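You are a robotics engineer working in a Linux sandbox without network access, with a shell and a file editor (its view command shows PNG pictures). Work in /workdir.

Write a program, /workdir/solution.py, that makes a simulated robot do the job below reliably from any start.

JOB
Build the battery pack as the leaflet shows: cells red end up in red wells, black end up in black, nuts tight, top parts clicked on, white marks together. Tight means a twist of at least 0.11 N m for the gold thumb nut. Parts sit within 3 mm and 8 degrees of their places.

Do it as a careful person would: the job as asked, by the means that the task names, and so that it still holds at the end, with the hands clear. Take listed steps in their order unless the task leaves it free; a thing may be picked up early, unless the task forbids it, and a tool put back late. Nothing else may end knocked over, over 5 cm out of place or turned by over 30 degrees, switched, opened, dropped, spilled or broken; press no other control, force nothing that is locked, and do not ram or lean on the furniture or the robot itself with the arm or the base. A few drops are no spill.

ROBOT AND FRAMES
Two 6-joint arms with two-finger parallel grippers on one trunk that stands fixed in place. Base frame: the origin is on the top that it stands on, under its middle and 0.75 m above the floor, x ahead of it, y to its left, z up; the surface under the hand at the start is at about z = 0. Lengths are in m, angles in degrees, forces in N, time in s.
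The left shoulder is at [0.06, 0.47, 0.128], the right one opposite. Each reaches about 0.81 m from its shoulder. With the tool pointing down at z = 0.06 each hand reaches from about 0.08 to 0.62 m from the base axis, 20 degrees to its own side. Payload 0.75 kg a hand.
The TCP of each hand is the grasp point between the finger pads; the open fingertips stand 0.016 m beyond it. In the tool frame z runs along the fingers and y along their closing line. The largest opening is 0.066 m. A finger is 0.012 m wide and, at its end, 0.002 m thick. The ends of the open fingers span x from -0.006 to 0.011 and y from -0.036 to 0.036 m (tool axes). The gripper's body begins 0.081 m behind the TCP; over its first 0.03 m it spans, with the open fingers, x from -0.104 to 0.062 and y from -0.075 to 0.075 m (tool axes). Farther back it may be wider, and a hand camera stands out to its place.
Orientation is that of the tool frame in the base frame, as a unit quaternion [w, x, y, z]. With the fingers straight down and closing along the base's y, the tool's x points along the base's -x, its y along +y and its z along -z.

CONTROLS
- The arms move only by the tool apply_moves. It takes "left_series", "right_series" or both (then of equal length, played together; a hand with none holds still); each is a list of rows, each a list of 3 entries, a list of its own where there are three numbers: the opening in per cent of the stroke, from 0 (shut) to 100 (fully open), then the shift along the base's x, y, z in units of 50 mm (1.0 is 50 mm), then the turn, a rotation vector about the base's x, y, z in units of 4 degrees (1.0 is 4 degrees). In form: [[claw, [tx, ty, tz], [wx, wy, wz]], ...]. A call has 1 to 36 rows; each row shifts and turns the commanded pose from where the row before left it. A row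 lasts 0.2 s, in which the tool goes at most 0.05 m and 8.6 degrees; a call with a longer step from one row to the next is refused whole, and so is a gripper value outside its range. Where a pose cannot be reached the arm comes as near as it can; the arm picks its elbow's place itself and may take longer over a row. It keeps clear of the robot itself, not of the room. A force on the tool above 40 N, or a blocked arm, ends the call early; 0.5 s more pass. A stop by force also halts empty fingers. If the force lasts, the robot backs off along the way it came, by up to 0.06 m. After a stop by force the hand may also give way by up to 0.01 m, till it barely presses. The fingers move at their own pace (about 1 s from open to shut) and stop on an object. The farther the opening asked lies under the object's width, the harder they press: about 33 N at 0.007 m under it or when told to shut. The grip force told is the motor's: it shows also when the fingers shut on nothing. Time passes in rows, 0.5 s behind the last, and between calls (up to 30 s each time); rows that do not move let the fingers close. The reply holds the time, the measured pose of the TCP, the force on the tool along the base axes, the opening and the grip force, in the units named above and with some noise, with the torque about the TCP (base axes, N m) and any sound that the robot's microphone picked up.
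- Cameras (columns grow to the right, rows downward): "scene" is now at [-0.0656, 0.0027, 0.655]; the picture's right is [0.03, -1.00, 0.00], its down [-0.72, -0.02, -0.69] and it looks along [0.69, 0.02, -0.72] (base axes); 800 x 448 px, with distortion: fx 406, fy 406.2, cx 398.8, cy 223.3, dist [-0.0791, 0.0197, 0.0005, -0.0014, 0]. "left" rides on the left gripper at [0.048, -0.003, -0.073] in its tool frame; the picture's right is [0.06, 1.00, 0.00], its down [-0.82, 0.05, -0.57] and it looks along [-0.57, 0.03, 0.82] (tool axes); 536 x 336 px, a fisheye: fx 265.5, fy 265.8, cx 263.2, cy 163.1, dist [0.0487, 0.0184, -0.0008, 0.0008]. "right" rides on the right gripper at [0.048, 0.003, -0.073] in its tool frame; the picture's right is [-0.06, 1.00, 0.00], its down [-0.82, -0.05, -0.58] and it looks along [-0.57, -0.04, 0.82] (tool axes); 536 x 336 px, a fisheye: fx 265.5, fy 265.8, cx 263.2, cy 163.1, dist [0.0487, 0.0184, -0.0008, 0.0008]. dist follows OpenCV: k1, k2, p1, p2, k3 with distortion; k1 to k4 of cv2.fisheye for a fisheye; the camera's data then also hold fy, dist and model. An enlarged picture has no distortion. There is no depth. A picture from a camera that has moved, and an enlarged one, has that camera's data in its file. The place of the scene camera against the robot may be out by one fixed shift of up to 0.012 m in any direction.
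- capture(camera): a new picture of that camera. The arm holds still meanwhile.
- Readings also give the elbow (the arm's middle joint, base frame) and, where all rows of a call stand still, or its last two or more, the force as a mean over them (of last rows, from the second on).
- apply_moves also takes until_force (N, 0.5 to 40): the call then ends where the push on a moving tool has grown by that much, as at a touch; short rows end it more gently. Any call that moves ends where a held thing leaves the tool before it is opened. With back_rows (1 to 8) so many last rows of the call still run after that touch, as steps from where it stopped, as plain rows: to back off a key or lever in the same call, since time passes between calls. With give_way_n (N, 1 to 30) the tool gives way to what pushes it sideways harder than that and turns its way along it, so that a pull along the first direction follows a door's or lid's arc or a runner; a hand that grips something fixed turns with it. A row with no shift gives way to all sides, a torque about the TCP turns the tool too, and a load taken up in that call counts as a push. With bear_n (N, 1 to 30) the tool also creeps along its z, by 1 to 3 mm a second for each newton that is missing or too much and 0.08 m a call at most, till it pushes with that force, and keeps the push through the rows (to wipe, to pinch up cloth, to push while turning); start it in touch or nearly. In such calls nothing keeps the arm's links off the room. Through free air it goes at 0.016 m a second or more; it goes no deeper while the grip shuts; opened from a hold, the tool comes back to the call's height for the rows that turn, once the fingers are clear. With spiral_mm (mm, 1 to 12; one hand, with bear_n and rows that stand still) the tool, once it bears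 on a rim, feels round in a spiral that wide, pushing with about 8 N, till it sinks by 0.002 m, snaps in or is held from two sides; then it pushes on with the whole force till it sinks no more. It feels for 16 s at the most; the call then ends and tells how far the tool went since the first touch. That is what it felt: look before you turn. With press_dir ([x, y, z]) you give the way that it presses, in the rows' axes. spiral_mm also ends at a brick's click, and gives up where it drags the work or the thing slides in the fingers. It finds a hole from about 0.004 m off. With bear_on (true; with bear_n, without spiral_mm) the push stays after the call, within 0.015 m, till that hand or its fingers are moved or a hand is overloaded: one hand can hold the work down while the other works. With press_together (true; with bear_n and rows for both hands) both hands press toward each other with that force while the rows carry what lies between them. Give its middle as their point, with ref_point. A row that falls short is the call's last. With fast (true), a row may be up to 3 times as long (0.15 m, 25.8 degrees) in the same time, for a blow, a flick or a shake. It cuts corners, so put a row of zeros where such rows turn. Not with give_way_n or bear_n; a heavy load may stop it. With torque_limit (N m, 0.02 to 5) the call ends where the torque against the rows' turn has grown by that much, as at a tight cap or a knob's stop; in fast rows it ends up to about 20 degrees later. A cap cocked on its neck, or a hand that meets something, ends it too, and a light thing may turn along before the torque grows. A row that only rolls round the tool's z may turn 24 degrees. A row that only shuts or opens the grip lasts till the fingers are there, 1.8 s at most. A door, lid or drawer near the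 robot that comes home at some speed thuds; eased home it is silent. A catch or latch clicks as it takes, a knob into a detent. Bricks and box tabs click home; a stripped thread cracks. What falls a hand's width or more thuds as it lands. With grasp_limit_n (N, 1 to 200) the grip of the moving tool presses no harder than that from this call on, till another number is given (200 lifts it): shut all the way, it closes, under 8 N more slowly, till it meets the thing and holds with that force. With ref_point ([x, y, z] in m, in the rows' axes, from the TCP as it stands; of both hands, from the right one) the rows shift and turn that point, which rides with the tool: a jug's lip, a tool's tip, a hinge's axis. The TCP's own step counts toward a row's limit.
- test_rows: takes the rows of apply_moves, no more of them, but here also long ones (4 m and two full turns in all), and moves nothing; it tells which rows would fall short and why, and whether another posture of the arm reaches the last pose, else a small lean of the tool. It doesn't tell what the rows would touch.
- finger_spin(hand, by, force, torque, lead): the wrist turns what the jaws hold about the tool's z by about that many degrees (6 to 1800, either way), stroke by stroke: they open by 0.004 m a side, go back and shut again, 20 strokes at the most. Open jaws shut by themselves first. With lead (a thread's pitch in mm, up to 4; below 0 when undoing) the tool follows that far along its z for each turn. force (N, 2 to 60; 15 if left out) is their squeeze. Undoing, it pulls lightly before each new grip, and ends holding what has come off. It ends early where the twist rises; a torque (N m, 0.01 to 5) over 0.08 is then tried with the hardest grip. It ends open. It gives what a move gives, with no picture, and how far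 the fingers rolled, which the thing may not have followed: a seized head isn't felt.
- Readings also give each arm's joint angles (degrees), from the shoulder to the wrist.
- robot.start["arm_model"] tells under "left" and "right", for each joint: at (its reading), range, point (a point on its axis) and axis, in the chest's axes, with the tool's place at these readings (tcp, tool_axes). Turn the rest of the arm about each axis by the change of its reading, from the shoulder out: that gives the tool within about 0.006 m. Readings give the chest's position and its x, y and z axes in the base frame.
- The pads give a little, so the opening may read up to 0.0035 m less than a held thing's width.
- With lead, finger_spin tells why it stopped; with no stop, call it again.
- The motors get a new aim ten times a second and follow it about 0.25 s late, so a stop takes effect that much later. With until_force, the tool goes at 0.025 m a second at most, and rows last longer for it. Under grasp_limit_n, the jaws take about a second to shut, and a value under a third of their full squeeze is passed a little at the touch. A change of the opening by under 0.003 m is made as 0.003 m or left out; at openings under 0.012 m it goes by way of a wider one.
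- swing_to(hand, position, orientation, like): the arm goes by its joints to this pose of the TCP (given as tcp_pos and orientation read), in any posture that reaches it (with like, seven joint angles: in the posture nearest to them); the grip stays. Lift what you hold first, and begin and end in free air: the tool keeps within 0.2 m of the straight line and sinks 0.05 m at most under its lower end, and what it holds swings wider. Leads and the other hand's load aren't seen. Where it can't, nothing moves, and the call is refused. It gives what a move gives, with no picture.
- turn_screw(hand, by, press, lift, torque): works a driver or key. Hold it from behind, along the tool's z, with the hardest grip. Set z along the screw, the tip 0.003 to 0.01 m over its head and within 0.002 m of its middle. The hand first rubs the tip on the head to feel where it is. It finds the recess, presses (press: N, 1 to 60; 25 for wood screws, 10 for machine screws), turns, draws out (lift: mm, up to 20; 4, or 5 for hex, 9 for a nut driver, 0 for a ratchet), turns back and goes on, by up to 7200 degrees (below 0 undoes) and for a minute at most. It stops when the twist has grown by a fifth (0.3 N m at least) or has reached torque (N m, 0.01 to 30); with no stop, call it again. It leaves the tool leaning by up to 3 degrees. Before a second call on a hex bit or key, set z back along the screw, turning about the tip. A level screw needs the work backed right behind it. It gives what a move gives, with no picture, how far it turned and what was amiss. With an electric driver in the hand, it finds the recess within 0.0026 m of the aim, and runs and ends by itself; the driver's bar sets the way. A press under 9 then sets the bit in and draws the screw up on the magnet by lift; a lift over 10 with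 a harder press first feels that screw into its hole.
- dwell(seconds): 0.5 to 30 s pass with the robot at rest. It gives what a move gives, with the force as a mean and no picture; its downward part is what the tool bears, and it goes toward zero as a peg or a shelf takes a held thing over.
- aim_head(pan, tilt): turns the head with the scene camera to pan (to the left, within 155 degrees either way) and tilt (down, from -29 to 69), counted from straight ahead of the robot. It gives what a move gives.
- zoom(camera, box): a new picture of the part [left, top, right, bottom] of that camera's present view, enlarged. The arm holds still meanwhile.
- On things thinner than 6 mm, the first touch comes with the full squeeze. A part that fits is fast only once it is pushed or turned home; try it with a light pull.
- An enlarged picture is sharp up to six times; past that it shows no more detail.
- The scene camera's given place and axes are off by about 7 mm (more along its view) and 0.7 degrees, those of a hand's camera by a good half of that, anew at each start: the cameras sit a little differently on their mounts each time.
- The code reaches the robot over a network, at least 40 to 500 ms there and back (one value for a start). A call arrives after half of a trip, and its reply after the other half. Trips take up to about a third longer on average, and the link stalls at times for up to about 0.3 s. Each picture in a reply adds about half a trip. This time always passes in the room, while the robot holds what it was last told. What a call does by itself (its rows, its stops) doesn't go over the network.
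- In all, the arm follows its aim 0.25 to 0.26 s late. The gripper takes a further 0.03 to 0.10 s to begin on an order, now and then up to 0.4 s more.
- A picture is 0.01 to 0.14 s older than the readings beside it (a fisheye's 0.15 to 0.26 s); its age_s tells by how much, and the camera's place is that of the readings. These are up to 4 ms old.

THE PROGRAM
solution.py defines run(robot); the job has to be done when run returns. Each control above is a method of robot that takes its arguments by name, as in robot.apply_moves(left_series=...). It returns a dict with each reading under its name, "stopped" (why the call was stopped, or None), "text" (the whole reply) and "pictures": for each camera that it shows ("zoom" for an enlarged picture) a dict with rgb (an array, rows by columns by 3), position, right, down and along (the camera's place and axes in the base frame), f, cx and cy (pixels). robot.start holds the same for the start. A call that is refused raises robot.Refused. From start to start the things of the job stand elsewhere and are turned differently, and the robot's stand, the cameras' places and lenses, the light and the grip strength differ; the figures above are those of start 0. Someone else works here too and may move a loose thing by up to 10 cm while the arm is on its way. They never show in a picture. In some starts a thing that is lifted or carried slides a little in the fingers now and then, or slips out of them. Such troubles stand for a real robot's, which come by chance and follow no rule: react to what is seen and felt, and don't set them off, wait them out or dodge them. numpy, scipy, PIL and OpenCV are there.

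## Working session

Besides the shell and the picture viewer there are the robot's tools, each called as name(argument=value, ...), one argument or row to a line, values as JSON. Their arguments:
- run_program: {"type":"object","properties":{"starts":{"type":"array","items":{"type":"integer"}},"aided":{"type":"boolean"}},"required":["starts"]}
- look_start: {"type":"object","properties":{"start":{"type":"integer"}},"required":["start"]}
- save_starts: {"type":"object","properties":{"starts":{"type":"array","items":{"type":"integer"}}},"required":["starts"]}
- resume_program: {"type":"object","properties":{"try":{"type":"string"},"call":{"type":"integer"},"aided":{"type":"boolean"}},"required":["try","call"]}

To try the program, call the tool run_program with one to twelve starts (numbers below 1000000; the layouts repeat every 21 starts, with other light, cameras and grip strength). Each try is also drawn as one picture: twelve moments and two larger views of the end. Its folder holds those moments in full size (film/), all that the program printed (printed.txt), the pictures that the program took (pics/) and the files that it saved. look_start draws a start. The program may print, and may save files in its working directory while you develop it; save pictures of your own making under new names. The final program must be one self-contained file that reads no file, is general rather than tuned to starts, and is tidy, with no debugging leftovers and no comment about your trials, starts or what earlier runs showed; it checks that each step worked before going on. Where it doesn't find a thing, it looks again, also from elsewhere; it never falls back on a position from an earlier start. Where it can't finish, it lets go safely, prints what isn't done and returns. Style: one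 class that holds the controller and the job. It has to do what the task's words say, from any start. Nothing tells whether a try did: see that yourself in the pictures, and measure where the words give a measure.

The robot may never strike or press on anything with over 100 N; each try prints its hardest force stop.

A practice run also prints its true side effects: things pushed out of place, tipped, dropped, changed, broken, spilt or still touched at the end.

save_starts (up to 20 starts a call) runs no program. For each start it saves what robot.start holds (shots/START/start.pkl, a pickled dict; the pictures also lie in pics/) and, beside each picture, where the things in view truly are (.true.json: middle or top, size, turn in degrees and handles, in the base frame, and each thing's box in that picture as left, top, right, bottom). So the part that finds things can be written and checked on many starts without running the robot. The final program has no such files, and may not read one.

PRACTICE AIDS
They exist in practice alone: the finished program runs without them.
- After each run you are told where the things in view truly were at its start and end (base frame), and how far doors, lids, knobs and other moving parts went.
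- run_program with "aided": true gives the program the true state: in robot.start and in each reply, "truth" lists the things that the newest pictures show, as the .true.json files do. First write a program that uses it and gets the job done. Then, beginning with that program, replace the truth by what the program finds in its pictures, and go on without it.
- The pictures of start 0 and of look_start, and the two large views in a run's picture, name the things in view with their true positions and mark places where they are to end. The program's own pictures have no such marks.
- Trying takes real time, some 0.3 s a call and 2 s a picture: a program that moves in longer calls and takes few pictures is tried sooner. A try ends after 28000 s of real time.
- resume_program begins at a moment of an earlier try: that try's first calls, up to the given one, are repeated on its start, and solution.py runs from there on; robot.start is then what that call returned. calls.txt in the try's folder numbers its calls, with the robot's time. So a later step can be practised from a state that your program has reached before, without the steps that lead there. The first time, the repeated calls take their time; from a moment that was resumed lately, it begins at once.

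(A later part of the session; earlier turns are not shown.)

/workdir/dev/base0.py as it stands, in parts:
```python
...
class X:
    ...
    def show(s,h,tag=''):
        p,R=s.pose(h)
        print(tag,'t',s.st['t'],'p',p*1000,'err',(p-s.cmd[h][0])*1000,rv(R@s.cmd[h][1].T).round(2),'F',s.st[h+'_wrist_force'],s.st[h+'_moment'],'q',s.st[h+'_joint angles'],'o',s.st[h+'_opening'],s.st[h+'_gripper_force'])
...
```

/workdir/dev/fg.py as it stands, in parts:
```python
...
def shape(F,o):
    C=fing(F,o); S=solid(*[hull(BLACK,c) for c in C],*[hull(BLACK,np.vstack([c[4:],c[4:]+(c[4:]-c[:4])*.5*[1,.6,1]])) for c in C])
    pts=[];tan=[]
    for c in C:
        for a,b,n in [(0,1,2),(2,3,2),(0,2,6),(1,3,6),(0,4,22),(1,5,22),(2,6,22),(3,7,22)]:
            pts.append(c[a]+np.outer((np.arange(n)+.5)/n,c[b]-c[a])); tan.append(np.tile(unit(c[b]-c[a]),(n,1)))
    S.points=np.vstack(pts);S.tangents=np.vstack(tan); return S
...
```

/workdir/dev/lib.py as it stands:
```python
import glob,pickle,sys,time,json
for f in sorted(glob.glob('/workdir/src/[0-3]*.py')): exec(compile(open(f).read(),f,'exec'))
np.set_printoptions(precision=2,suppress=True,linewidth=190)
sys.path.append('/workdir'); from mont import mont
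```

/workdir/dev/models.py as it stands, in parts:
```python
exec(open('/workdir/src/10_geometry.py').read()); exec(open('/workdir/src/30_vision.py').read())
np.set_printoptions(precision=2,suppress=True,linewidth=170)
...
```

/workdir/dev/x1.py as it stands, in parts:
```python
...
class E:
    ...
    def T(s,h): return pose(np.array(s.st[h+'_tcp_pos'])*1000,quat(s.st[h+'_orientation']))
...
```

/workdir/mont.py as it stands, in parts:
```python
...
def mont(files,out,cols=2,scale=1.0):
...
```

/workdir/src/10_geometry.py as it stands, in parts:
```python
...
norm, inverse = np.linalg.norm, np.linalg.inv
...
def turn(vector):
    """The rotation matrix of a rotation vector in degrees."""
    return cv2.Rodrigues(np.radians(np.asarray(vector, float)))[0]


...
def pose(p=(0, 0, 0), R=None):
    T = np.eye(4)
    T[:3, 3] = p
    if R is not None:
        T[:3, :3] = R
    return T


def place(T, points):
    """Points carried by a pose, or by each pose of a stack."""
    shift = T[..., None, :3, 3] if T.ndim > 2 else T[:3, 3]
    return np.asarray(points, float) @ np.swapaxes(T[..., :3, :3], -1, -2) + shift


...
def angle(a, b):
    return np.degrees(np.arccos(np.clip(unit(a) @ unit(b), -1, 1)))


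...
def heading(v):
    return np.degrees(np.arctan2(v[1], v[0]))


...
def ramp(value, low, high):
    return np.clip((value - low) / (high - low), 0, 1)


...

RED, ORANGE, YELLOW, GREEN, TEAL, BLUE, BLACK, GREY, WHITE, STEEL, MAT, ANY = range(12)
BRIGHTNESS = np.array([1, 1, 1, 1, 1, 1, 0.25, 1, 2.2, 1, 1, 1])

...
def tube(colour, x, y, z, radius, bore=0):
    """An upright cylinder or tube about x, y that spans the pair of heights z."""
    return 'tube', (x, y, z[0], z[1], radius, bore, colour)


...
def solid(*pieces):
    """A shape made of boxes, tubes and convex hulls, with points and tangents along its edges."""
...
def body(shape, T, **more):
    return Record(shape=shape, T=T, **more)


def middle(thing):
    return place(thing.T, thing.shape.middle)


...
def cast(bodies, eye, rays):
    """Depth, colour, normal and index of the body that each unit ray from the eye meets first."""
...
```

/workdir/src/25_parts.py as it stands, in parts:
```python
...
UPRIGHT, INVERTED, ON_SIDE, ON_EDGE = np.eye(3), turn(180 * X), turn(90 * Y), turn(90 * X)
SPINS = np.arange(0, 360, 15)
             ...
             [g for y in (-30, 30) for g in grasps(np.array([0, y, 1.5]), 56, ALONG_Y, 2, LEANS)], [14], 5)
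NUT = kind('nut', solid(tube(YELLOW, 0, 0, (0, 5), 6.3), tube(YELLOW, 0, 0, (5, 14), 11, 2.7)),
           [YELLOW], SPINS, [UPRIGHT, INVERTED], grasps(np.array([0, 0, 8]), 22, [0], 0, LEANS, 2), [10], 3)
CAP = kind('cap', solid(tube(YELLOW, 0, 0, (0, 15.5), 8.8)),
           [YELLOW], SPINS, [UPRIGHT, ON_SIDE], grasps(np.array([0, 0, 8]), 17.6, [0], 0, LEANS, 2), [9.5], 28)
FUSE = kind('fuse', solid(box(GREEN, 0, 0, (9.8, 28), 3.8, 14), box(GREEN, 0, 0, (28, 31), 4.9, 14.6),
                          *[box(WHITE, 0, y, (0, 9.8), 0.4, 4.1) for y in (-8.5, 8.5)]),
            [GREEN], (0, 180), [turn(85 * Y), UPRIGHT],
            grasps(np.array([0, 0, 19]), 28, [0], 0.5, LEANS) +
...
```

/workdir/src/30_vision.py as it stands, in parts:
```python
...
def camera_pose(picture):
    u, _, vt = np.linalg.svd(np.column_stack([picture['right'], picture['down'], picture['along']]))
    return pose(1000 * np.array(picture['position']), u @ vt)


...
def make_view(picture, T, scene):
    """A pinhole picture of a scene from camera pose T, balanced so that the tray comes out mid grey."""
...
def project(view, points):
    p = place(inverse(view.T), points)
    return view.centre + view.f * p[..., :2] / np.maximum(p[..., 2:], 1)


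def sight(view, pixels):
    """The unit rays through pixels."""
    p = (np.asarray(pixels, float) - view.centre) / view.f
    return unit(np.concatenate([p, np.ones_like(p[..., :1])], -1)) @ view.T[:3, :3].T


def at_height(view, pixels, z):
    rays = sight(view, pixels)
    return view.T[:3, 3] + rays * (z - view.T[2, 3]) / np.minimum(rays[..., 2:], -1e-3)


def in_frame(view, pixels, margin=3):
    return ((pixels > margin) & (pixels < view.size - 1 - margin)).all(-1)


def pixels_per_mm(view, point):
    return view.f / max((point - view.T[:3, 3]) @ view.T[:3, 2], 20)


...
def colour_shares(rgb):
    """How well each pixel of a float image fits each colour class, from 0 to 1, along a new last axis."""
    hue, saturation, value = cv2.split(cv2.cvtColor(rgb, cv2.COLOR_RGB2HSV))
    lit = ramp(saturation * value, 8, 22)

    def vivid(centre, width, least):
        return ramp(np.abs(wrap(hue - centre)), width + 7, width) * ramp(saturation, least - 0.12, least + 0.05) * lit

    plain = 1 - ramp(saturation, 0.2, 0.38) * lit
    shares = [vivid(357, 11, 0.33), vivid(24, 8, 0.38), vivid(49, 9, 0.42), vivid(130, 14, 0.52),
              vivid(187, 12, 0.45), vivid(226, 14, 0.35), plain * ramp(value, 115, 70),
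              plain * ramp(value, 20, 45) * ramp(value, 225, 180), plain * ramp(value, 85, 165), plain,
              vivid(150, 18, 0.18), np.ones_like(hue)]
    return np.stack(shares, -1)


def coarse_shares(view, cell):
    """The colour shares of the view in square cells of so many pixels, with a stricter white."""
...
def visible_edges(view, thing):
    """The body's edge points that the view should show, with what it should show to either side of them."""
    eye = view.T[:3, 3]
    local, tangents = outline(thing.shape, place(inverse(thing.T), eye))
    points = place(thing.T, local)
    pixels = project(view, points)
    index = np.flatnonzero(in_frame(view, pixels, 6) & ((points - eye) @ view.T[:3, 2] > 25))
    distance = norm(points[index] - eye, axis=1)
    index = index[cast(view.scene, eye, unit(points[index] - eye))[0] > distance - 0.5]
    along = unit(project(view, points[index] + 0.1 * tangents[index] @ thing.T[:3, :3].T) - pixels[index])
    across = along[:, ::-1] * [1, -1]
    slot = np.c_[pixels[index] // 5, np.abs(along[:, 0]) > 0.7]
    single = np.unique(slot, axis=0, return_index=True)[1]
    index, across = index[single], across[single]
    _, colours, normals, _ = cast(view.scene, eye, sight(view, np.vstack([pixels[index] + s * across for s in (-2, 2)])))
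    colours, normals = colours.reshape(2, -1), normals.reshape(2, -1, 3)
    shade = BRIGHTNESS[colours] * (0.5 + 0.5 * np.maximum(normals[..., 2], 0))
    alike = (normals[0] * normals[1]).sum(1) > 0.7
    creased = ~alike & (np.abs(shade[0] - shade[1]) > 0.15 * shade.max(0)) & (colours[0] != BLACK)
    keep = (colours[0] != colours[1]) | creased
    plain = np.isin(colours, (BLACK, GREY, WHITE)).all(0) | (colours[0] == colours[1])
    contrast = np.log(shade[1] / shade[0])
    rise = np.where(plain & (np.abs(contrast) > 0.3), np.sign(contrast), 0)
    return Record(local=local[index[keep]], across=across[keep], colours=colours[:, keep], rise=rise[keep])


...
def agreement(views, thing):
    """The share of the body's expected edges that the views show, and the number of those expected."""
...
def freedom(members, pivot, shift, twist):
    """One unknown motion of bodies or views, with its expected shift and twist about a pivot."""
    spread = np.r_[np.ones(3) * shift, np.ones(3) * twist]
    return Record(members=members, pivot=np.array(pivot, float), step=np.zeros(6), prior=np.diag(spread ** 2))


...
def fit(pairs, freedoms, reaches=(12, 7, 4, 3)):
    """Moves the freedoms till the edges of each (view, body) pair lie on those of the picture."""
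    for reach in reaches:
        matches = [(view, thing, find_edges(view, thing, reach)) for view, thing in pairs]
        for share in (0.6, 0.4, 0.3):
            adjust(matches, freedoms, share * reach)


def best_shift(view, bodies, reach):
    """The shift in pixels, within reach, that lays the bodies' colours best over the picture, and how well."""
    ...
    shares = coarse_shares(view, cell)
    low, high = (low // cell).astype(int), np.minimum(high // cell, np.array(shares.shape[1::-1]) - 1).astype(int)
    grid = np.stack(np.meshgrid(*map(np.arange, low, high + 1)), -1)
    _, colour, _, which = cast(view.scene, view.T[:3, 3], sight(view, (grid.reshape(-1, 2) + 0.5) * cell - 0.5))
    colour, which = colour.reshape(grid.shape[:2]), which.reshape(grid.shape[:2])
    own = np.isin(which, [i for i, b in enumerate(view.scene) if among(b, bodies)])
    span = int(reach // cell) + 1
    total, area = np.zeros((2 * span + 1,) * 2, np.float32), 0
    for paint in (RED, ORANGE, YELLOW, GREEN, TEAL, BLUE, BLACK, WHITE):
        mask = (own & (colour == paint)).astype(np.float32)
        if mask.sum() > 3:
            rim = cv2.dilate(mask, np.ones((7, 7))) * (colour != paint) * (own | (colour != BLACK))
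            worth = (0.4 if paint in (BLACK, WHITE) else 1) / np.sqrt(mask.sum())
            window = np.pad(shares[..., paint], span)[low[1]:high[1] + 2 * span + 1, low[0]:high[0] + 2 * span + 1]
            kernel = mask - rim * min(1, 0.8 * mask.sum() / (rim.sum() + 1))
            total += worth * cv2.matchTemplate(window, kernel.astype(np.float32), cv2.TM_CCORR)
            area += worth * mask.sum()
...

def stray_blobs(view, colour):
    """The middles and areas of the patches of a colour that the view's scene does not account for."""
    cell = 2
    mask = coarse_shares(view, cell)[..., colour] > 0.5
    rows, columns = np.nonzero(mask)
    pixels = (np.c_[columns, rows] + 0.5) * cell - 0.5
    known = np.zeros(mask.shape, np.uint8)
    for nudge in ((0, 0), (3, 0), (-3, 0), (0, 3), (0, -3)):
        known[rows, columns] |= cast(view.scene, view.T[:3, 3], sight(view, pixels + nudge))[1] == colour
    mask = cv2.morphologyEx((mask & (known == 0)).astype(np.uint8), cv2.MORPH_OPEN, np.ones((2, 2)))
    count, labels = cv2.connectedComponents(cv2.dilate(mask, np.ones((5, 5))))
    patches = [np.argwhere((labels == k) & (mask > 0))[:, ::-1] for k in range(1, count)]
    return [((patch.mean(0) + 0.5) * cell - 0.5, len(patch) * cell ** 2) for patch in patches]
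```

View /workdir/v/a.png

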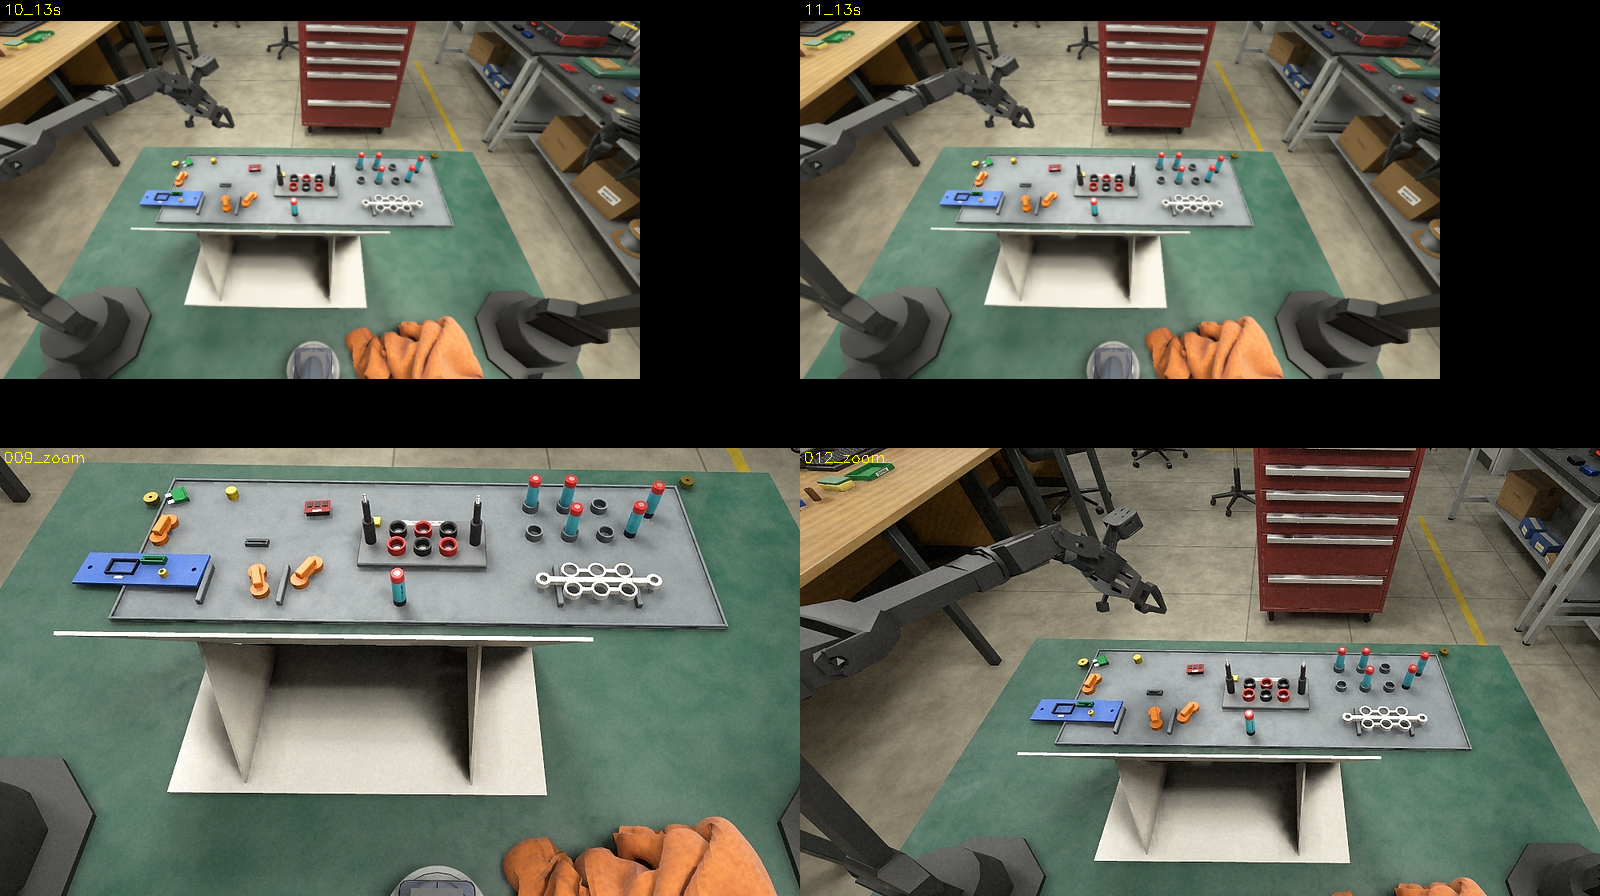

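```bash
cd /workdir; cat >> dev/lib.py <<'E'
def load(run,start):
    d=f'/workdir/runs/{run:03d}_start{start}'; L=pickle.load(open(d+'/log.pkl','rb'))
    files=sorted(f for f in glob.glob(d+'/pics/*.png') if not f.split('/')[-1].startswith('000'))
    k=0
    for e in L:
        for c,p in e['pictures'].items():
            p['file']=files[k]; p['rgb']=cv2.imread(files[k])[...,::-1].copy(); k+=1
    return L
def draw(view,bodies=None,scale=1,allpts=False):
    im=np.clip(view.rgb[...,::-1],0,255).astype(np.uint8); im=cv2.resize(im,None,fx=scale,fy=scale,interpolation=cv2.INTER_CUBIC)
    for b in (view.scene if bodies is None else bodies):
        loc=b.shape.points if allpts else visible_edges(view,b).local
        for p in project(view,place(b.T,loc)):
            cv2.circle(im,tuple(int(round(16*((v+.5)*scale-.5))) for v in np.clip(p,-1e3,1e4)),10,(255,0,255),-1,cv2.LINE_AA,4)
    return im
E
cat > src/35_search.py <<'E'
# ---------------------------------------------------------------- finding things

def unexplained(view):
    """A copy of the view in which the parts of its scene are painted over."""
    cell = 2
    vivid = coarse_shares(view, cell)[..., [RED, ORANGE, YELLOW, GREEN, TEAL, BLUE, WHITE]].max(2) > 0.2
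    rows, columns = np.nonzero(vivid)
    colours = cast(view.scene, view.T[:3, 3], sight(view, (np.c_[columns, rows] + 0.5) * cell - 0.5))[1]
    known = np.zeros(vivid.shape, np.uint8)
    known[rows, columns] = ~np.isin(colours, (GREY, MAT, ANY, BLACK))
    known = cv2.resize(cv2.dilate(known, np.ones((3, 3))), tuple(view.size), interpolation=cv2.INTER_NEAREST)
    return Record(**{**vars(view), 'shares': {}, 'rgb': np.where(known[..., None], np.float32(128), view.rgb)})


def blobs(view, colour):
    """The middles of the patches of a colour at the height of the tray, with their areas, largest first."""
    cell = 2
    mask = cv2.morphologyEx((coarse_shares(view, cell)[..., colour] > 0.5).astype(np.uint8), cv2.MORPH_OPEN,
                            np.ones((2, 2)))
    count, labels = cv2.connectedComponents(cv2.dilate(mask, np.ones((3, 3))))
    found = []
    for k in range(1, count):
        pixels = (np.argwhere((labels == k) & (mask > 0))[:, ::-1] + 0.5) * cell - 0.5
        point = at_height(view, pixels.mean(0), 15)
        found.append(Record(pixel=pixels.mean(0), point=point,
                            area=len(pixels) * (cell / pixels_per_mm(view, point)) ** 2))
    return sorted(found, key=lambda blob: -blob.area)


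def laid(view, kind, R, pixel, floor):
    """The pose of a part, turned by R, that rests on the floor with its middle at a pixel."""
    centre = R @ kind.shape.middle
    rise = centre[2] - (kind.shape.points @ R[2]).min()
    point = at_height(view, pixel, floor(at_height(view, pixel, TRAY_FLOOR + rise)) + rise)
    return pose(point - centre, R)


def recognise(view, blob, kinds, floor):
    """The part of one of these kinds that best explains a blob, with its score."""
    scene, guesses = view.scene, []
    for kind in kinds:
        for R in kind.rests:
            for yaw in range(0, 360 // len(kind.spins) if abs(R[2, 2]) > 0.9 else 360, 15):
                part = body(kind.shape, laid(view, kind, turn(yaw * Z) @ R, blob.pixel, floor), kind=kind)
                view.scene = scene + [part]
                shift, part.overlap = best_shift(view, [part], 0.8 * kind.shape.radius * pixels_per_mm(view, blob.point))
                part.T = laid(view, kind, part.T[:3, :3], blob.pixel + shift, floor)
                guesses.append(part)
    guesses = sorted(guesses, key=lambda part: -part.overlap)[:5]
    for part in guesses:
        view.scene = scene + [part]
        size = part.shape.radius
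        scale = pixels_per_mm(view, middle(part))
        reaches = [int(np.clip(share * size * scale, 3, 16)) for share in (0.14, 0.1, 0.06, 0.03, 0)]
        fit([(view, part)], [freedom([part], middle(part), [10, 10, size / 12], [size / 25, size / 25, 10])], reaches)
        part.score = agreement([view], part)[0] * min(1, best_shift(view, [part], 2)[1] + 0.3)
    view.scene = scene
    return max(guesses, key=lambda part: part.score)
E
python3 - <<'E'
s=open('/workdir/src/30_vision.py').read()
open('/workdir/src/30_vision.py','w').write(s[:s.index('def stray_blobs')].rstrip()+'\n')
E
cat > dev/t1.py <<'E'
exec(open('/workdir/dev/lib.py').read())
BASE=kind('holder',HOLDER,[RED],(0,),[UPRIGHT],[],[],0)
def calibrate(L):
    P={e['tag']:e['pictures']['zoom'] for e in L if 'zoom' in e['pictures']}
    tiles=[e['pictures']['zoom'] for e in L if e['tag']=='tile']
    v=make_view(tiles[0],camera_pose(tiles[0]),[])
    t=time.time()
    c=[recognise(v,b,[BASE],lambda p:17) for b in blobs(v,RED) if 350<b.point[0]<680 and b.area>1000*0.6]
    print([(np.round(x.score,2),x.T[:3,3]) for x in c],time.time()-t)
    holder=max(c,key=lambda x:x.score)
    holder.T=pose([*holder.T[:2,3],5],turn(heading(holder.T[:3,0])*Z))
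    plate,tray,bench=[body(s,holder.T.copy()) for s in (HOLDER_PLATE,TRAY,BENCH)]
    scene=[holder,plate,tray,bench]
    V=[make_view(p,camera_pose(p),scene) for p in tiles+[P['holder'],P['leaf']]]
    F=[freedom(V,V[0].T[:3,3],7,.7),freedom(scene[:],holder.T[:3,3],[30,30,.01],[.001,.001,3])]
    fit([(V[3],holder)],F,(10,6,4))
    fit([(V[3],holder)]+[(v,tray) for v in V[:3]],F,(10,6,4,3,3))
    print(F[0].step,holder.T[:3,3],heading(holder.T[:3,0]),np.sqrt(np.diag(F[0].doubt)),agreement([V[3]],holder),agreement(V[:3],tray))
    return V,scene
if __name__=='__main__':
  for s in (1,4,7,8,9,11,17,19):
    L=load(9,s); V,scene=calibrate(L)
  mont([draw(v) for v in V[1:]],'v/a.png',2)
E
python3 dev/t1.py
```

```text
[(np.float64(0.86), array([544.58,  31.73,   7.46])), (np.float64(0.85), array([544.59,  31.74,   7.44])), (np.float64(0.18), array([516.77,  31.9 ,   2.23]))] 1.1645355224609375
[ 0.08 -0.2  -2.42  0.37  0.09 -0.02] [543.07  35.38   5.  ] 0.26085314535776843 [6.82 6.83 0.5  0.03 0.04 0.66] (np.float64(0.8219461697722568), 481) (np.float64(0.6072980017376195), 1149)
[(np.float64(0.83), array([438.87,  25.64,  -2.3 ])), (np.float64(0.83), array([438.91,  25.65,  -2.32])), (np.float64(0.29), array([435.07,  62.85,  -0.1 ]))] 1.1760482788085938
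[-0.29 -0.17  2.32  0.29 -0.51 -0.02] [444.21  28.68   5.  ] 0.2920266749613025 [6.82 6.82 0.42 0.02 0.04 0.67] (np.float64(0.8057921635434412), 585) (np.float64(0.7289719626168224), 1175)
[(np.float64(0.79), array([533.39,  42.94,  -5.8 ])), (np.float64(0.79), array([533.31,  42.93,  -5.72]))] 0.7987473011016846
[-0.17  0.31  7.57 -0.56 -0.31  0.03] [536.46  37.19   5.  ] -0.27964466395171356 [6.82 6.83 0.52 0.02 0.05 0.66] (np.float64(0.7826961770623743), 495) (np.float64(0.6824978012313104), 1135)
[(np.float64(0.78), array([474.7 ,  31.63,  12.18])), (np.float64(0.78), array([474.83,  31.64,  12.04]))] 0.786125898361206
[ -0.13   0.22 -10.18  -0.4   -0.27   0.02] [477.09  27.64   5.  ] -0.2984539641650224 [6.82 6.82 0.43 0.02 0.04 0.67] (np.float64(0.8034351145038168), 522) (np.float64(0.7697536108751062), 1175)
[(np.float64(0.89), array([470.89,  38.34,  15.56])), (np.float64(0.89), array([470.82,  38.33,  15.63]))] 0.7298769950866699
[ -0.22   0.48 -14.77  -0.88  -0.42   0.04] [474.78  29.47   5.  ] -0.31430878299025083 [6.82 6.82 0.42 0.02 0.04 0.67] (np.float64(0.7924865831842576), 557) (np.float64(0.7603448275862069), 1158)
[(np.float64(0.82), array([540.44,  42.32,   2.14])), (np.float64(0.82), array([540.56,  42.34,   2.03]))] 0.6442689895629883
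[-0.22  0.2  -1.87 -0.36 -0.42  0.02] [544.4  38.7   5. ] 0.16026549211602575 [6.82 6.83 0.5  0.02 0.04 0.66] (np.float64(0.812375249500998), 499) (np.float64(0.6369313113291704), 1119)
[(np.float64(0.87), array([440.86,  19.43,  13.28])), (np.float64(0.88), array([440.81,  19.43,  13.32])), (np.float64(0.11), array([447.64,  95.91,   5.85]))] 1.017564058303833
[ 0.08  0.24 -8.5  -0.43  0.07  0.02] [439.36  15.06   5.  ] -0.3769569046375225 [6.82 6.82 0.42 0.02 0.04 0.67] (np.float64(0.8051282051282052), 583) (np.float64(0.6778523489932886), 1190)
[(np.float64(0.78), array([489.01,  23.37,  12.18])), (np.float64(0.78), array([489.1 ,  23.38,  12.04]))] 0.682429313659668
[ 0.28 -0.08 -3.93  0.16  0.44 -0.02] [483.94  24.89   5.  ] 0.3713899493281104 [6.82 6.83 0.42 0.02 0.04 0.67] (np.float64(0.7566037735849057), 528) (np.float64(0.7408666100254885), 1175)
(896, 1600, 3)
```

```bash
cd /workdir; cat > dev/t2.py <<'E'
__name__='x'
exec(open('/workdir/dev/t1.py').read())
TN={'pack cell':'cell','cell spacer frame':'spacer frame','cell link':'link','pack cover':'cover','gold thumb nut':'nut','balance module':'module','green plug-in fuse':'fuse','yellow dust cap':'cap'}
ims=[]
for s in map(int,sys.argv[1:]):
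    L=load(9,s); V,scene=calibrate(L); holder=scene[0]; t=time.time()
    def floor(p):
        l=place(inverse(holder.T),p); return 5 if abs(l[0])<140 and abs(l[1])<420 else 0
    def on_bench(p):
        l=place(inverse(holder.T),p); return -170<l[0]<190 and abs(l[1])<560
    parts=[]
    for colour in (BLUE,TEAL,WHITE,ORANGE,GREEN,RED,YELLOW):
        for v in V[:3]:
            tried=[]
            while True:
                kinds=[k for k,n in KIT if colour in k.colours and sum(p.kind is k for p in parts)<n]
                u=unexplained(v)
                B=[b for b in blobs(u,colour) if b.area>120 and on_bench(b.point) and in_frame(v,b.pixel,50) and all(norm(b.pixel-q)>5 for q in tried)]
                if not B or not kinds: break
                tried.append(B[0].pixel)
                p=recognise(u,B[0],kinds,floor)
                if p.score>0.4: parts.append(p); scene.append(p)
                else: print('   rej',p.kind.name,B[0].point,round(B[0].area),round(p.score,2))
    truth=[t for t in L[3]['truth'] if t['name'] in TN]
    X0=[t for t in truth if t['name']=='cell spacer frame'][0]['centre'][0]*1000+75
    W=pose([X0,30,5])@inverse(holder.T)
    print('start',s,len(parts),len(truth),round(time.time()-t))
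    for p in parts:
        m=place(W,middle(p)); c=min((t for t in truth if TN[t['name']]==p.kind.name),key=lambda t:norm(np.array(t['centre'])*1000-m))
        e=m-np.array(c['centre'])*1000
        if norm(e)>2.5 or p.score<.55 or abs(angle(p.T[:3,2],Z)-c['tilt'])>3: print('  ',p.kind.name,round(p.score,2),m,e,round(angle(p.T[:3,2],Z)),c['tilt'])
    ims+=[draw(v,parts) for v in V[1:3]]
mont(ims,'v/a.png',2)
E
python3 dev/t2.py 1 4 7 8 | grep -v '^\[' > /tmp/o1 & python3 dev/t2.py 9 11 17 19 | grep -v '^\[' >/tmp/o2; wait; cat /tmp/o1 /tmp/o2
```

```text
   rej spacer frame [411.51  13.08  15.  ] 3227 0.09
start 1 16 16 7
   cover 0.88 [544.27 450.36  10.28] [-2.73 -4.64 -6.72] 167 14
   spacer frame 0.53 [ 467.59 -221.01   19.14] [ 2.59 -1.01 -2.86] 0 0
   nut 0.69 [592.05 404.24  11.97] [ 5.05  3.24 -0.03] 180 0
start 4 16 16 7
   cover 0.43 [338.59 307.86  11.55] [37.59  2.86 -8.45] 176 8
   spacer frame 0.47 [ 366.54 -220.84   19.87] [ 1.54 -0.84 -2.13] 0 0
   link 0.89 [536.63 -21.69  14.35] [-10.37   0.31  -1.65] 179 0
   cap 0.9 [493.85 354.26  13.71] [-1.15 -0.74  0.71] 90 0
   rej cover [428.44 277.41  15.  ] 3457 0.18
   rej spacer frame [406.79 -42.08  15.  ] 3131 0.06
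   rej link [ 391.5  -150.45   15.  ] 316 0.1
   rej link [ 393.33 -304.41   15.  ] 901 0.1
   rej link [ 391.17 -166.68   15.  ] 516 0.06
   rej nut [567.45 461.05  15.  ] 334 0.38
start 7 15 16 9
   cover 0.59 [429.08 323.77   3.25] [ 12.08   5.77 -18.75] 173 15
   cell 0.89 [ 627.23 -140.38   36.5 ] [ 2.23 -0.38 -1.5 ] 1 0
   spacer frame 0.59 [ 467.01 -220.85   19.78] [ 2.01 -0.85 -2.22] 0 0
   fuse 0.46 [664.65 361.31   9.57] [ 1.65  1.31 -1.43] 85 93
start 8 16 16 7
   cover 0.85 [371.01 361.52  12.1 ] [ 0.01 -1.48 -8.9 ] 173 7
   spacer frame 0.58 [ 416.5  -220.72   19.99] [ 1.5  -0.72 -2.01] 0 0
   fuse 0.55 [506.51 314.04   9.14] [ 0.51  0.04 -0.86] 85 88
(1792, 1600, 3)
   rej cap [ 615.53 -410.17   15.  ] 285 0.4
start 9 15 16 6
   cover 0.83 [430.15 428.33  11.63] [-1.85 -1.67 -7.37] 176 4
   spacer frame 0.52 [ 416.29 -220.63   20.23] [ 1.29 -0.63 -1.77] 0 0
   fuse 0.68 [587.11 430.71   9.33] [ 2.11  0.71 -1.67] 86 93
   rej spacer frame [417.08   6.56  15.  ] 3101 0.04
   rej nut [545.04 393.4   15.  ] 352 0.36
start 11 15 16 7
   cover 0.58 [462.61 253.28  12.36] [  2.61 -26.72 -12.64] 179 0
   spacer frame 0.56 [ 466.88 -220.76   19.96] [ 1.88 -0.76 -2.04] 1 0
   link 0.64 [682.41 141.42  15.81] [ 2.41 -1.58  0.81] 1 9
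   fuse 0.54 [503.43 395.75   9.31] [ 0.43  0.75 -0.69] 85 88
   module 0.54 [699.87 408.52   5.93] [ 0.87  0.52 -0.07] 0 0
   cap 0.59 [547.42 425.11  13.81] [ 0.42 36.11  0.81] 90 0
   rej fuse [526.07 453.16  15.  ] 499 0.33
   rej nut [483.02 383.58  15.  ] 352 0.36
start 17 14 16 7
   cover 0.85 [338.69 343.46  10.71] [  3.69   0.46 -13.29] 172 9
   link 0.65 [580.68 261.95  15.82] [ 0.68 -1.05  0.82] 1 9
   link 0.62 [586.89 175.94  10.65] [ 6.89  0.94 -4.35] 1 9
   cap 0.62 [ 528.98 -317.69   13.85] [  42.98 -720.69    0.85] 90 0
   rej nut [423.69 291.76  15.  ] 230 0.33
start 19 15 16 7
   cover 0.85 [524.16 454.85   5.55] [  2.16  -0.15 -11.45] 173 8
   spacer frame 0.51 [ 416.4  -220.67   20.34] [ 1.4  -0.67 -1.66] 0 0
   link 0.88 [386.02  49.57  13.57] [-6.98 -0.43 -2.43] 179 0
   fuse 0.51 [369.35 308.05   9.22] [ 1.35  1.05 -1.78] 85 93
   cap 0.41 [ 592.69 -463.26    8.79] [ 152.69 -766.26   -4.21] 90 0
(1792, 1600, 3)
```

```bash
cd /workdir; cat > dev/t3.py <<'E'
__name__='x'
exec(open('/workdir/dev/t1.py').read())
ims=[]
for s in (1,4,7,8,9,11,17,19):
    L=load(9,s); V,scene=calibrate(L); holder=scene[0]
    truth=L[3]['truth']; X0=[t for t in truth if t['name']=='cell spacer frame'][0]['centre'][0]*1000+75
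    W=holder.T@inverse(pose([X0,30,5]))
    for t in truth:
        if t['name'] in ('gold thumb nut','yellow dust cap','green plug-in fuse'):
            p=place(W,np.array(t['centre'])*1000)
            for v in V[:3]:
                c=project(v,p)
                if in_frame(v,c,28):
                    c=c.astype(int); im=np.clip(v.rgb[c[1]-28:c[1]+28,c[0]-28:c[0]+28,::-1],0,255).astype(np.uint8); ims.append(cv2.resize(im,None,fx=3.4,fy=3.4,interpolation=cv2.INTER_CUBIC)); break
mont(ims,'v/a.png',8)
E
python3 dev/t3.py | tail -1
```

```text
(760, 1520, 3)
```

View /workdir/v/a.png

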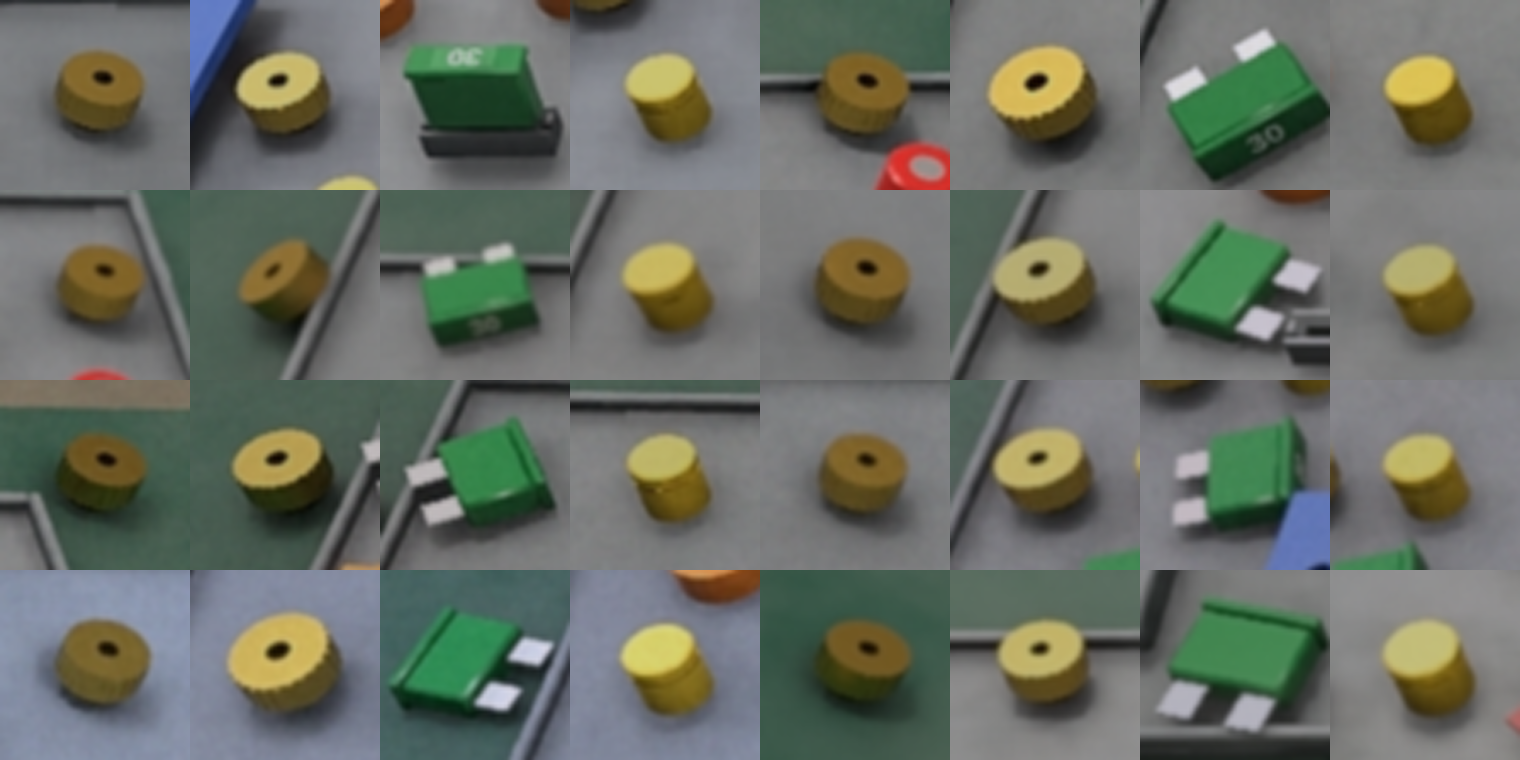

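```bash
cd /workdir; python3 - <<'E'
import re
def sub(f,a,b,n=1):
    s=open(f).read(); assert a in s,(f,a); open(f,'w').write(s.replace(a,b) if n==0 else s.replace(a,b,n))
g,p,v,f='src/10_geometry.py','src/25_parts.py','src/30_vision.py','src/35_search.py'
sub(g,"RED, ORANGE, YELLOW, GREEN, TEAL, BLUE, BLACK, GREY, WHITE, STEEL, MAT, ANY = range(12)\nBRIGHTNESS = np.array([1, 1, 1, 1, 1, 1, 0.25, 1, 2.2, 1, 1, 1])",
"RED, ORANGE, GOLD, YELLOW, GREEN, TEAL, BLUE, WHITE, BLACK, GREY, STEEL, MAT, ANY = range(13)\nBRIGHTNESS = np.array([1, 1, 1, 1, 1, 1, 1, 2.2, 0.25, 1, 1, 1, 1])")
sub(v,"""    shares = [vivid(357, 11, 0.33), vivid(24, 8, 0.38), vivid(49, 9, 0.42), vivid(130, 14, 0.52),
              vivid(187, 12, 0.45), vivid(226, 14, 0.35), plain * ramp(value, 115, 70),
              plain * ramp(value, 20, 45) * ramp(value, 225, 180), plain * ramp(value, 85, 165), plain,
""","""    shares = [vivid(357, 11, 0.33), vivid(24, 8, 0.38), vivid(54, 17, 0.36), vivid(49, 9, 0.42), vivid(130, 14, 0.52),
              vivid(187, 12, 0.45), vivid(226, 14, 0.35), plain * ramp(value, 85, 165), plain * ramp(value, 115, 70),
              plain * ramp(value, 20, 45) * ramp(value, 225, 180), plain,
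""")
sub(v,"& (colours[0] != BLACK)\n","& ~np.isin(colours[0], (BLACK, GOLD))\n")
sub(v,"for paint in (RED, ORANGE, YELLOW, GREEN, TEAL, BLUE, BLACK, WHITE):","for paint in range(GREY):")
sub(f,"[..., [RED, ORANGE, YELLOW, GREEN, TEAL, BLUE, WHITE]]","[..., :BLACK]")
sub(f,"~np.isin(colours, (GREY, MAT, ANY, BLACK))","colours < BLACK")
sub(p,"""solid(tube(YELLOW, 0, 0, (0, 5), 6.3), tube(YELLOW, 0, 0, (5, 14), 11, 2.7)),
           [YELLOW], SPINS, [UPRIGHT, INVERTED],""","""solid(tube(GOLD, 0, 0, (0, 5), 6.3), tube(GOLD, 0, 0, (5, 14), 11),
                        tube(BLACK, 0, 0, (-0.05, 14.05), 2.7)),
           [GOLD], SPINS, [UPRIGHT, turn(45 * Y), INVERTED, ON_SIDE],""")
sub(p,"[YELLOW], SPINS, [UPRIGHT, ON_SIDE]","[GOLD], SPINS, [UPRIGHT, ON_SIDE]")
sub(p,"turn(85 * Y)","turn(86 * Y)")
s=open(f).read()
s=s[:s.index('def recognise')]+'''def recognise(view, blob, kinds, floor):
    """The part of one of these kinds that best explains a blob; its score is the share of its edges that show."""
    scene, tried = view.scene, []
    scale = pixels_per_mm(view, blob.point)
    for kind in kinds:
        size = kind.shape.radius
        for R in kind.rests:
            guesses = []
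            for yaw in range(0, 360 // len(kind.spins) if abs(R[2, 2]) > 0.9 else 360, 15):
                part = body(kind.shape, laid(view, kind, turn(yaw * Z) @ R, blob.pixel, floor), kind=kind)
                view.scene = scene + [part]
                shift, part.overlap = best_shift(view, [part], 0.8 * size * scale)
                part.T = laid(view, kind, part.T[:3, :3], blob.pixel + shift, floor)
                guesses.append(part)
            for part in sorted(guesses, key=lambda guess: -guess.overlap)[:2 if len(kind.spins) > 1 else 4]:
                view.scene = scene + [part]
                tilt = max(size / 18, 2.5)
                fit([(view, part)], [freedom([part], middle(part), [10, 10, size / 12], [tilt, tilt, 10])],
                    [int(np.clip(share * size * scale, 3, 16)) for share in (0.14, 0.1, 0.06, 0.03, 0)])
                share, count = agreement([view], part)
                part.score = share * min(1, best_shift(view, [part], 2)[1] + 0.3)
                part.worth = (part.score - 0.3) * np.sqrt(count) * (1 if R is kind.rests[0] else 0.75)
                tried.append(part)
    view.scene = scene
    return max(tried, key=lambda part: part.worth)
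'''
open(f,'w').write(s)
sub('dev/t2.py','RED,YELLOW)','RED,GOLD)')
E
cat > dev/ed.py <<'E'
def sub(f,a,b):
    f=f if '/' in f else [x for x in __import__('glob').glob('/workdir/src/*') if f in x][0]
    s=open(f).read(); assert s.count(a)==1,(f,a,s.count(a)); open(f,'w').write(s.replace(a,b))
E
python3 dev/t2.py 1 4 7 8 | grep -v '^\[' > /tmp/o1 & python3 dev/t2.py 9 11 17 19 | grep -v '^\[' >/tmp/o2; wait; cat /tmp/o1 /tmp/o2 | grep -v 'spacer frame 0'
cat > dev/t4.py <<'E'
__name__='x'
exec(open('/workdir/dev/t1.py').read())
ims=[]
for s in (1,4,7,8,9,11,17,19):
    L=load(9,s); V,scene=calibrate(L); holder=scene[0]; ims.append(draw(V[4],[]))
    print([t for e in L for t in e['truth'] if 'leaf' in t['name']][:1])
mont(ims,'v/a.png',3,.7)
E
python3 dev/t4.py | grep -v '^\[ \|^\[-\|^\[(' 
```

```text
   rej spacer frame [411.51  13.08  15.  ] 3227 0.08
start 1 16 16 8
   cover 0.66 [552.75 458.75  10.76] [ 5.75  3.75 -6.24] 13 14
start 4 16 16 7
   cover 0.68 [305.69 308.36  12.61] [ 4.69  3.36 -7.39] 8 8
   rej cover [428.43 277.41  15.  ] 3457 0.3
   rej spacer frame [406.87 -47.82  15.  ] 3068 0.05
   rej link [ 391.5  -150.45   15.  ] 316 0.1
   rej link [ 393.33 -304.41   15.  ] 901 0.09
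   rej link [ 391.17 -166.67   15.  ] 516 0.08
start 7 16 16 11
   cover 0.54 [422.87 322.09  14.49] [ 5.87  4.09 -7.51] 15 15
   cell 0.83 [ 627.25 -195.37   36.84] [ 2.25 -0.37 -1.16] 2 0
   fuse 0.59 [664.77 361.39   9.58] [ 1.77  1.39 -1.42] 88 93
   nut 0.54 [572.87 459.37  11.05] [-2.13  0.37  2.05] 90 22
start 8 16 16 8
   cover 0.85 [371.08 361.58  12.  ] [ 0.08 -1.42 -9.  ] 173 7
(1792, 1600, 3)
start 9 16 16 7
   fuse 0.81 [586.66 430.7    9.35] [ 1.66  0.7  -1.65] 89 93
   nut 0.53 [579.84 469.01   7.01] [-0.16  0.01  0.01] 0 0
   rej spacer frame [417.07   6.56  15.  ] 3101 0.04
start 11 16 16 8
   cover 0.57 [470.08 285.25  12.96] [ 10.08   5.25 -12.04] 2 0
   link 0.64 [681.88 141.61  15.66] [ 1.88 -1.39  0.66] 3 9
   rej fuse [526.07 453.15  15.  ] 499 0.27
start 17 15 16 8
   cover 0.63 [337.14 344.66  20.79] [ 2.14  1.66 -3.21] 9 9
   link 0.72 [581.53 262.55  15.38] [ 1.53 -0.45  0.38] 2 9
   link 0.77 [585.76 176.08  10.16] [ 5.76  1.08 -4.84] 6 9
start 19 16 16 7
   cover 0.64 [523.76 456.4   14.71] [ 1.76  1.4  -2.29] 7 8
   cell 0.83 [ 577.32 -195.68   36.52] [ 2.32 -0.68 -1.48] 2 0
   fuse 0.52 [369.19 308.14   9.11] [ 1.19  1.14 -1.89] 86 93
(1792, 1600, 3)
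[]
[]
[]
[]
[{'name': 'battery pack leaflet', 'centre': [0.224, 0.09, 0.133], 'size': [0.42, 0.193, 0.265], 'yaw': 90.0, 'tilt': 0, 'foot_top_z': [0.0, 0.265]}]
[]
[]
[]
(942, 1680, 3)
```

View /workdir/v/a.png

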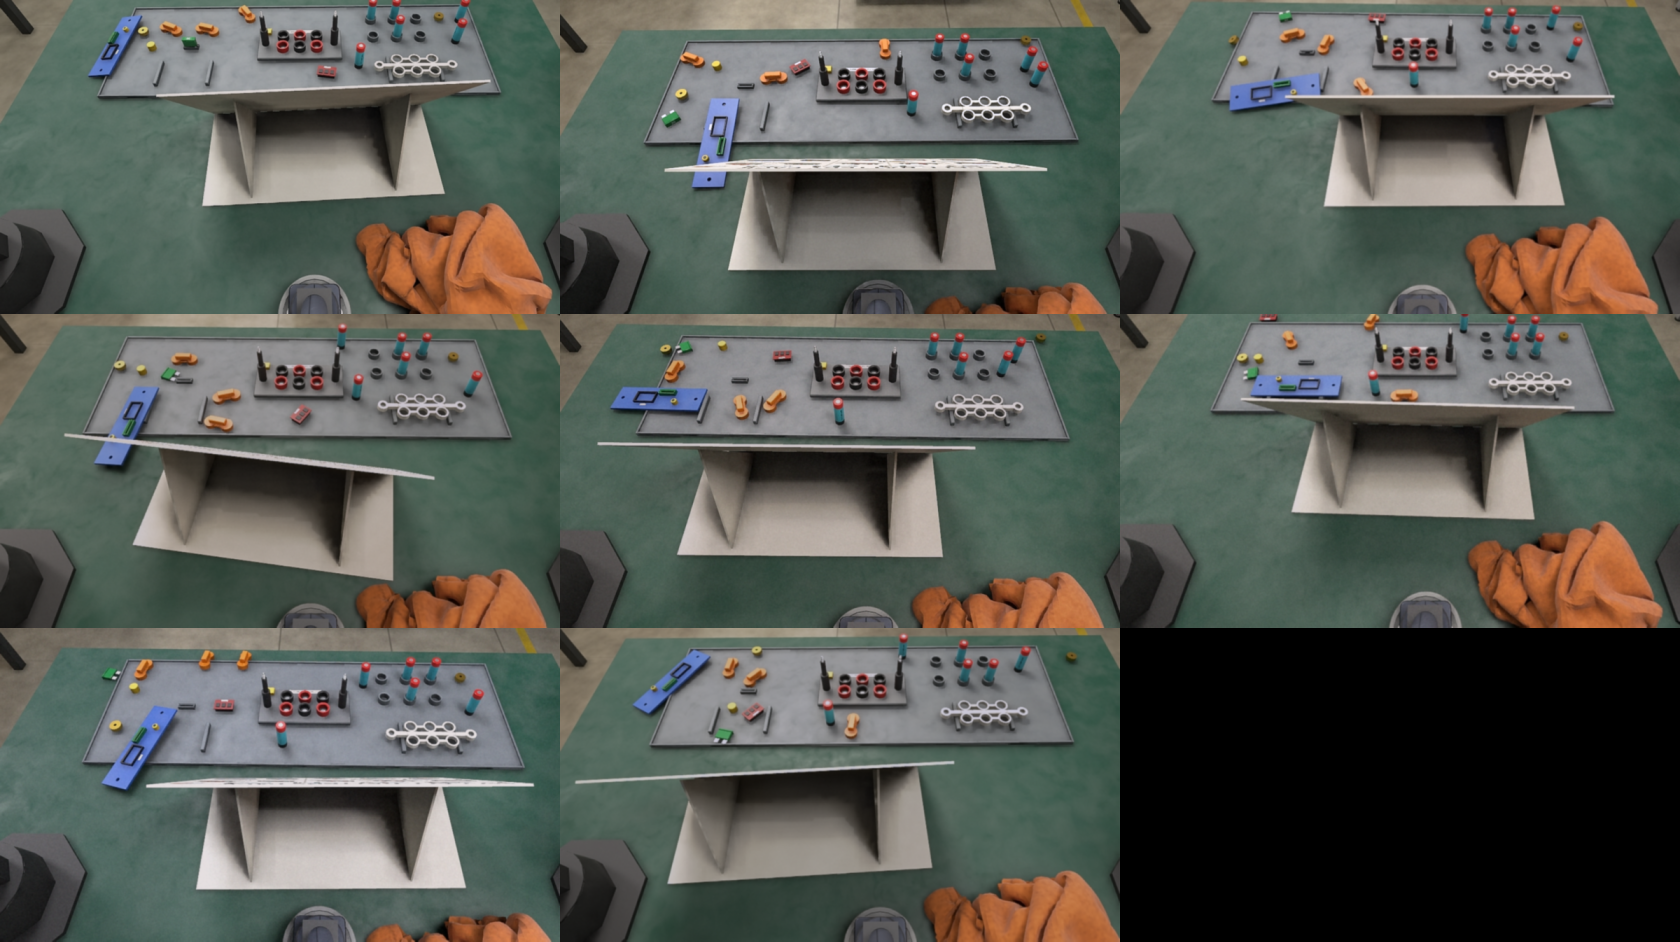

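```bash
cd /workdir; cat > dev/t4.py <<'E'
__name__='x'
exec(open('/workdir/dev/t1.py').read())
L=load(9,9); V,scene=calibrate(L); holder=scene[0]; v=V[4]; W=pose([490,30,5])@inverse(holder.T)
for n,p,z in [('footL',(168,344),1),('footR',(547,347),1),('topL',(54,185),265),('topR',(593,191),265),('ribL',(246,334),3),('ribR',(472,335),3),('farL',(204,222),2),('farR',(531,197),2),('ribtopL',(199,195),200),('ribtopR',(481,198),200)]:
    print(n,place(W,at_height(v,p,z)))
print(place(W,v.T[:3,3]))
# sheet's lower corners where they show (start 1, 7, 11: behind; start 4, 17: in front)
for s in (7,17):
    L=load(9,s); V,scene=calibrate(L); im=draw(V[4],[]); cv2.imwrite(f'v/l{s}.png',cv2.resize(im[100:340],None,fx=2,fy=2,interpolation=cv2.INTER_CUBIC))
mont(['v/l7.png','v/l17.png'],'v/a.png',1)
E
python3 dev/t4.py | grep -v '^\[(' 
```

```text
[ -0.22   0.48 -14.77  -0.88  -0.42   0.04] [474.78  29.47   5.  ] -0.3143487809003744 [6.82 6.82 0.42 0.02 0.04 0.67] (np.float64(0.7924865831842576), 557) (np.float64(0.7603448275862069), 1158)
footL [127.69 299.68   1.  ]
footR [ 128.56 -120.63    1.  ]
topL [168.34 299.41 265.  ]
topR [ 169.06 -119.72  265.  ]
ribL [138.74 215.67   3.  ]
ribR [140.18 -37.14   3.  ]
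farL [278.18 302.17   2.  ]
farR [ 321.14 -119.75    2.  ]
ribtopL [199.77 218.58 200.  ]
ribtopR [200.31 -36.98 200.  ]
[-57.22  -2.09 630.93]
[-0.17  0.31  7.57 -0.56 -0.31  0.03] [536.45  37.2    5.  ] -0.2792613298511458 [6.82 6.83 0.52 0.02 0.05 0.66] (np.float64(0.7826961770623743), 495) (np.float64(0.6824978012313104), 1135)
[ 0.08  0.24 -8.5  -0.43  0.07  0.02] [439.36  15.05   5.  ] -0.3775837472920256 [6.82 6.82 0.42 0.02 0.04 0.67] (np.float64(0.8051282051282052), 583) (np.float64(0.6778523489932886), 1190)
(960, 1600, 3)
```

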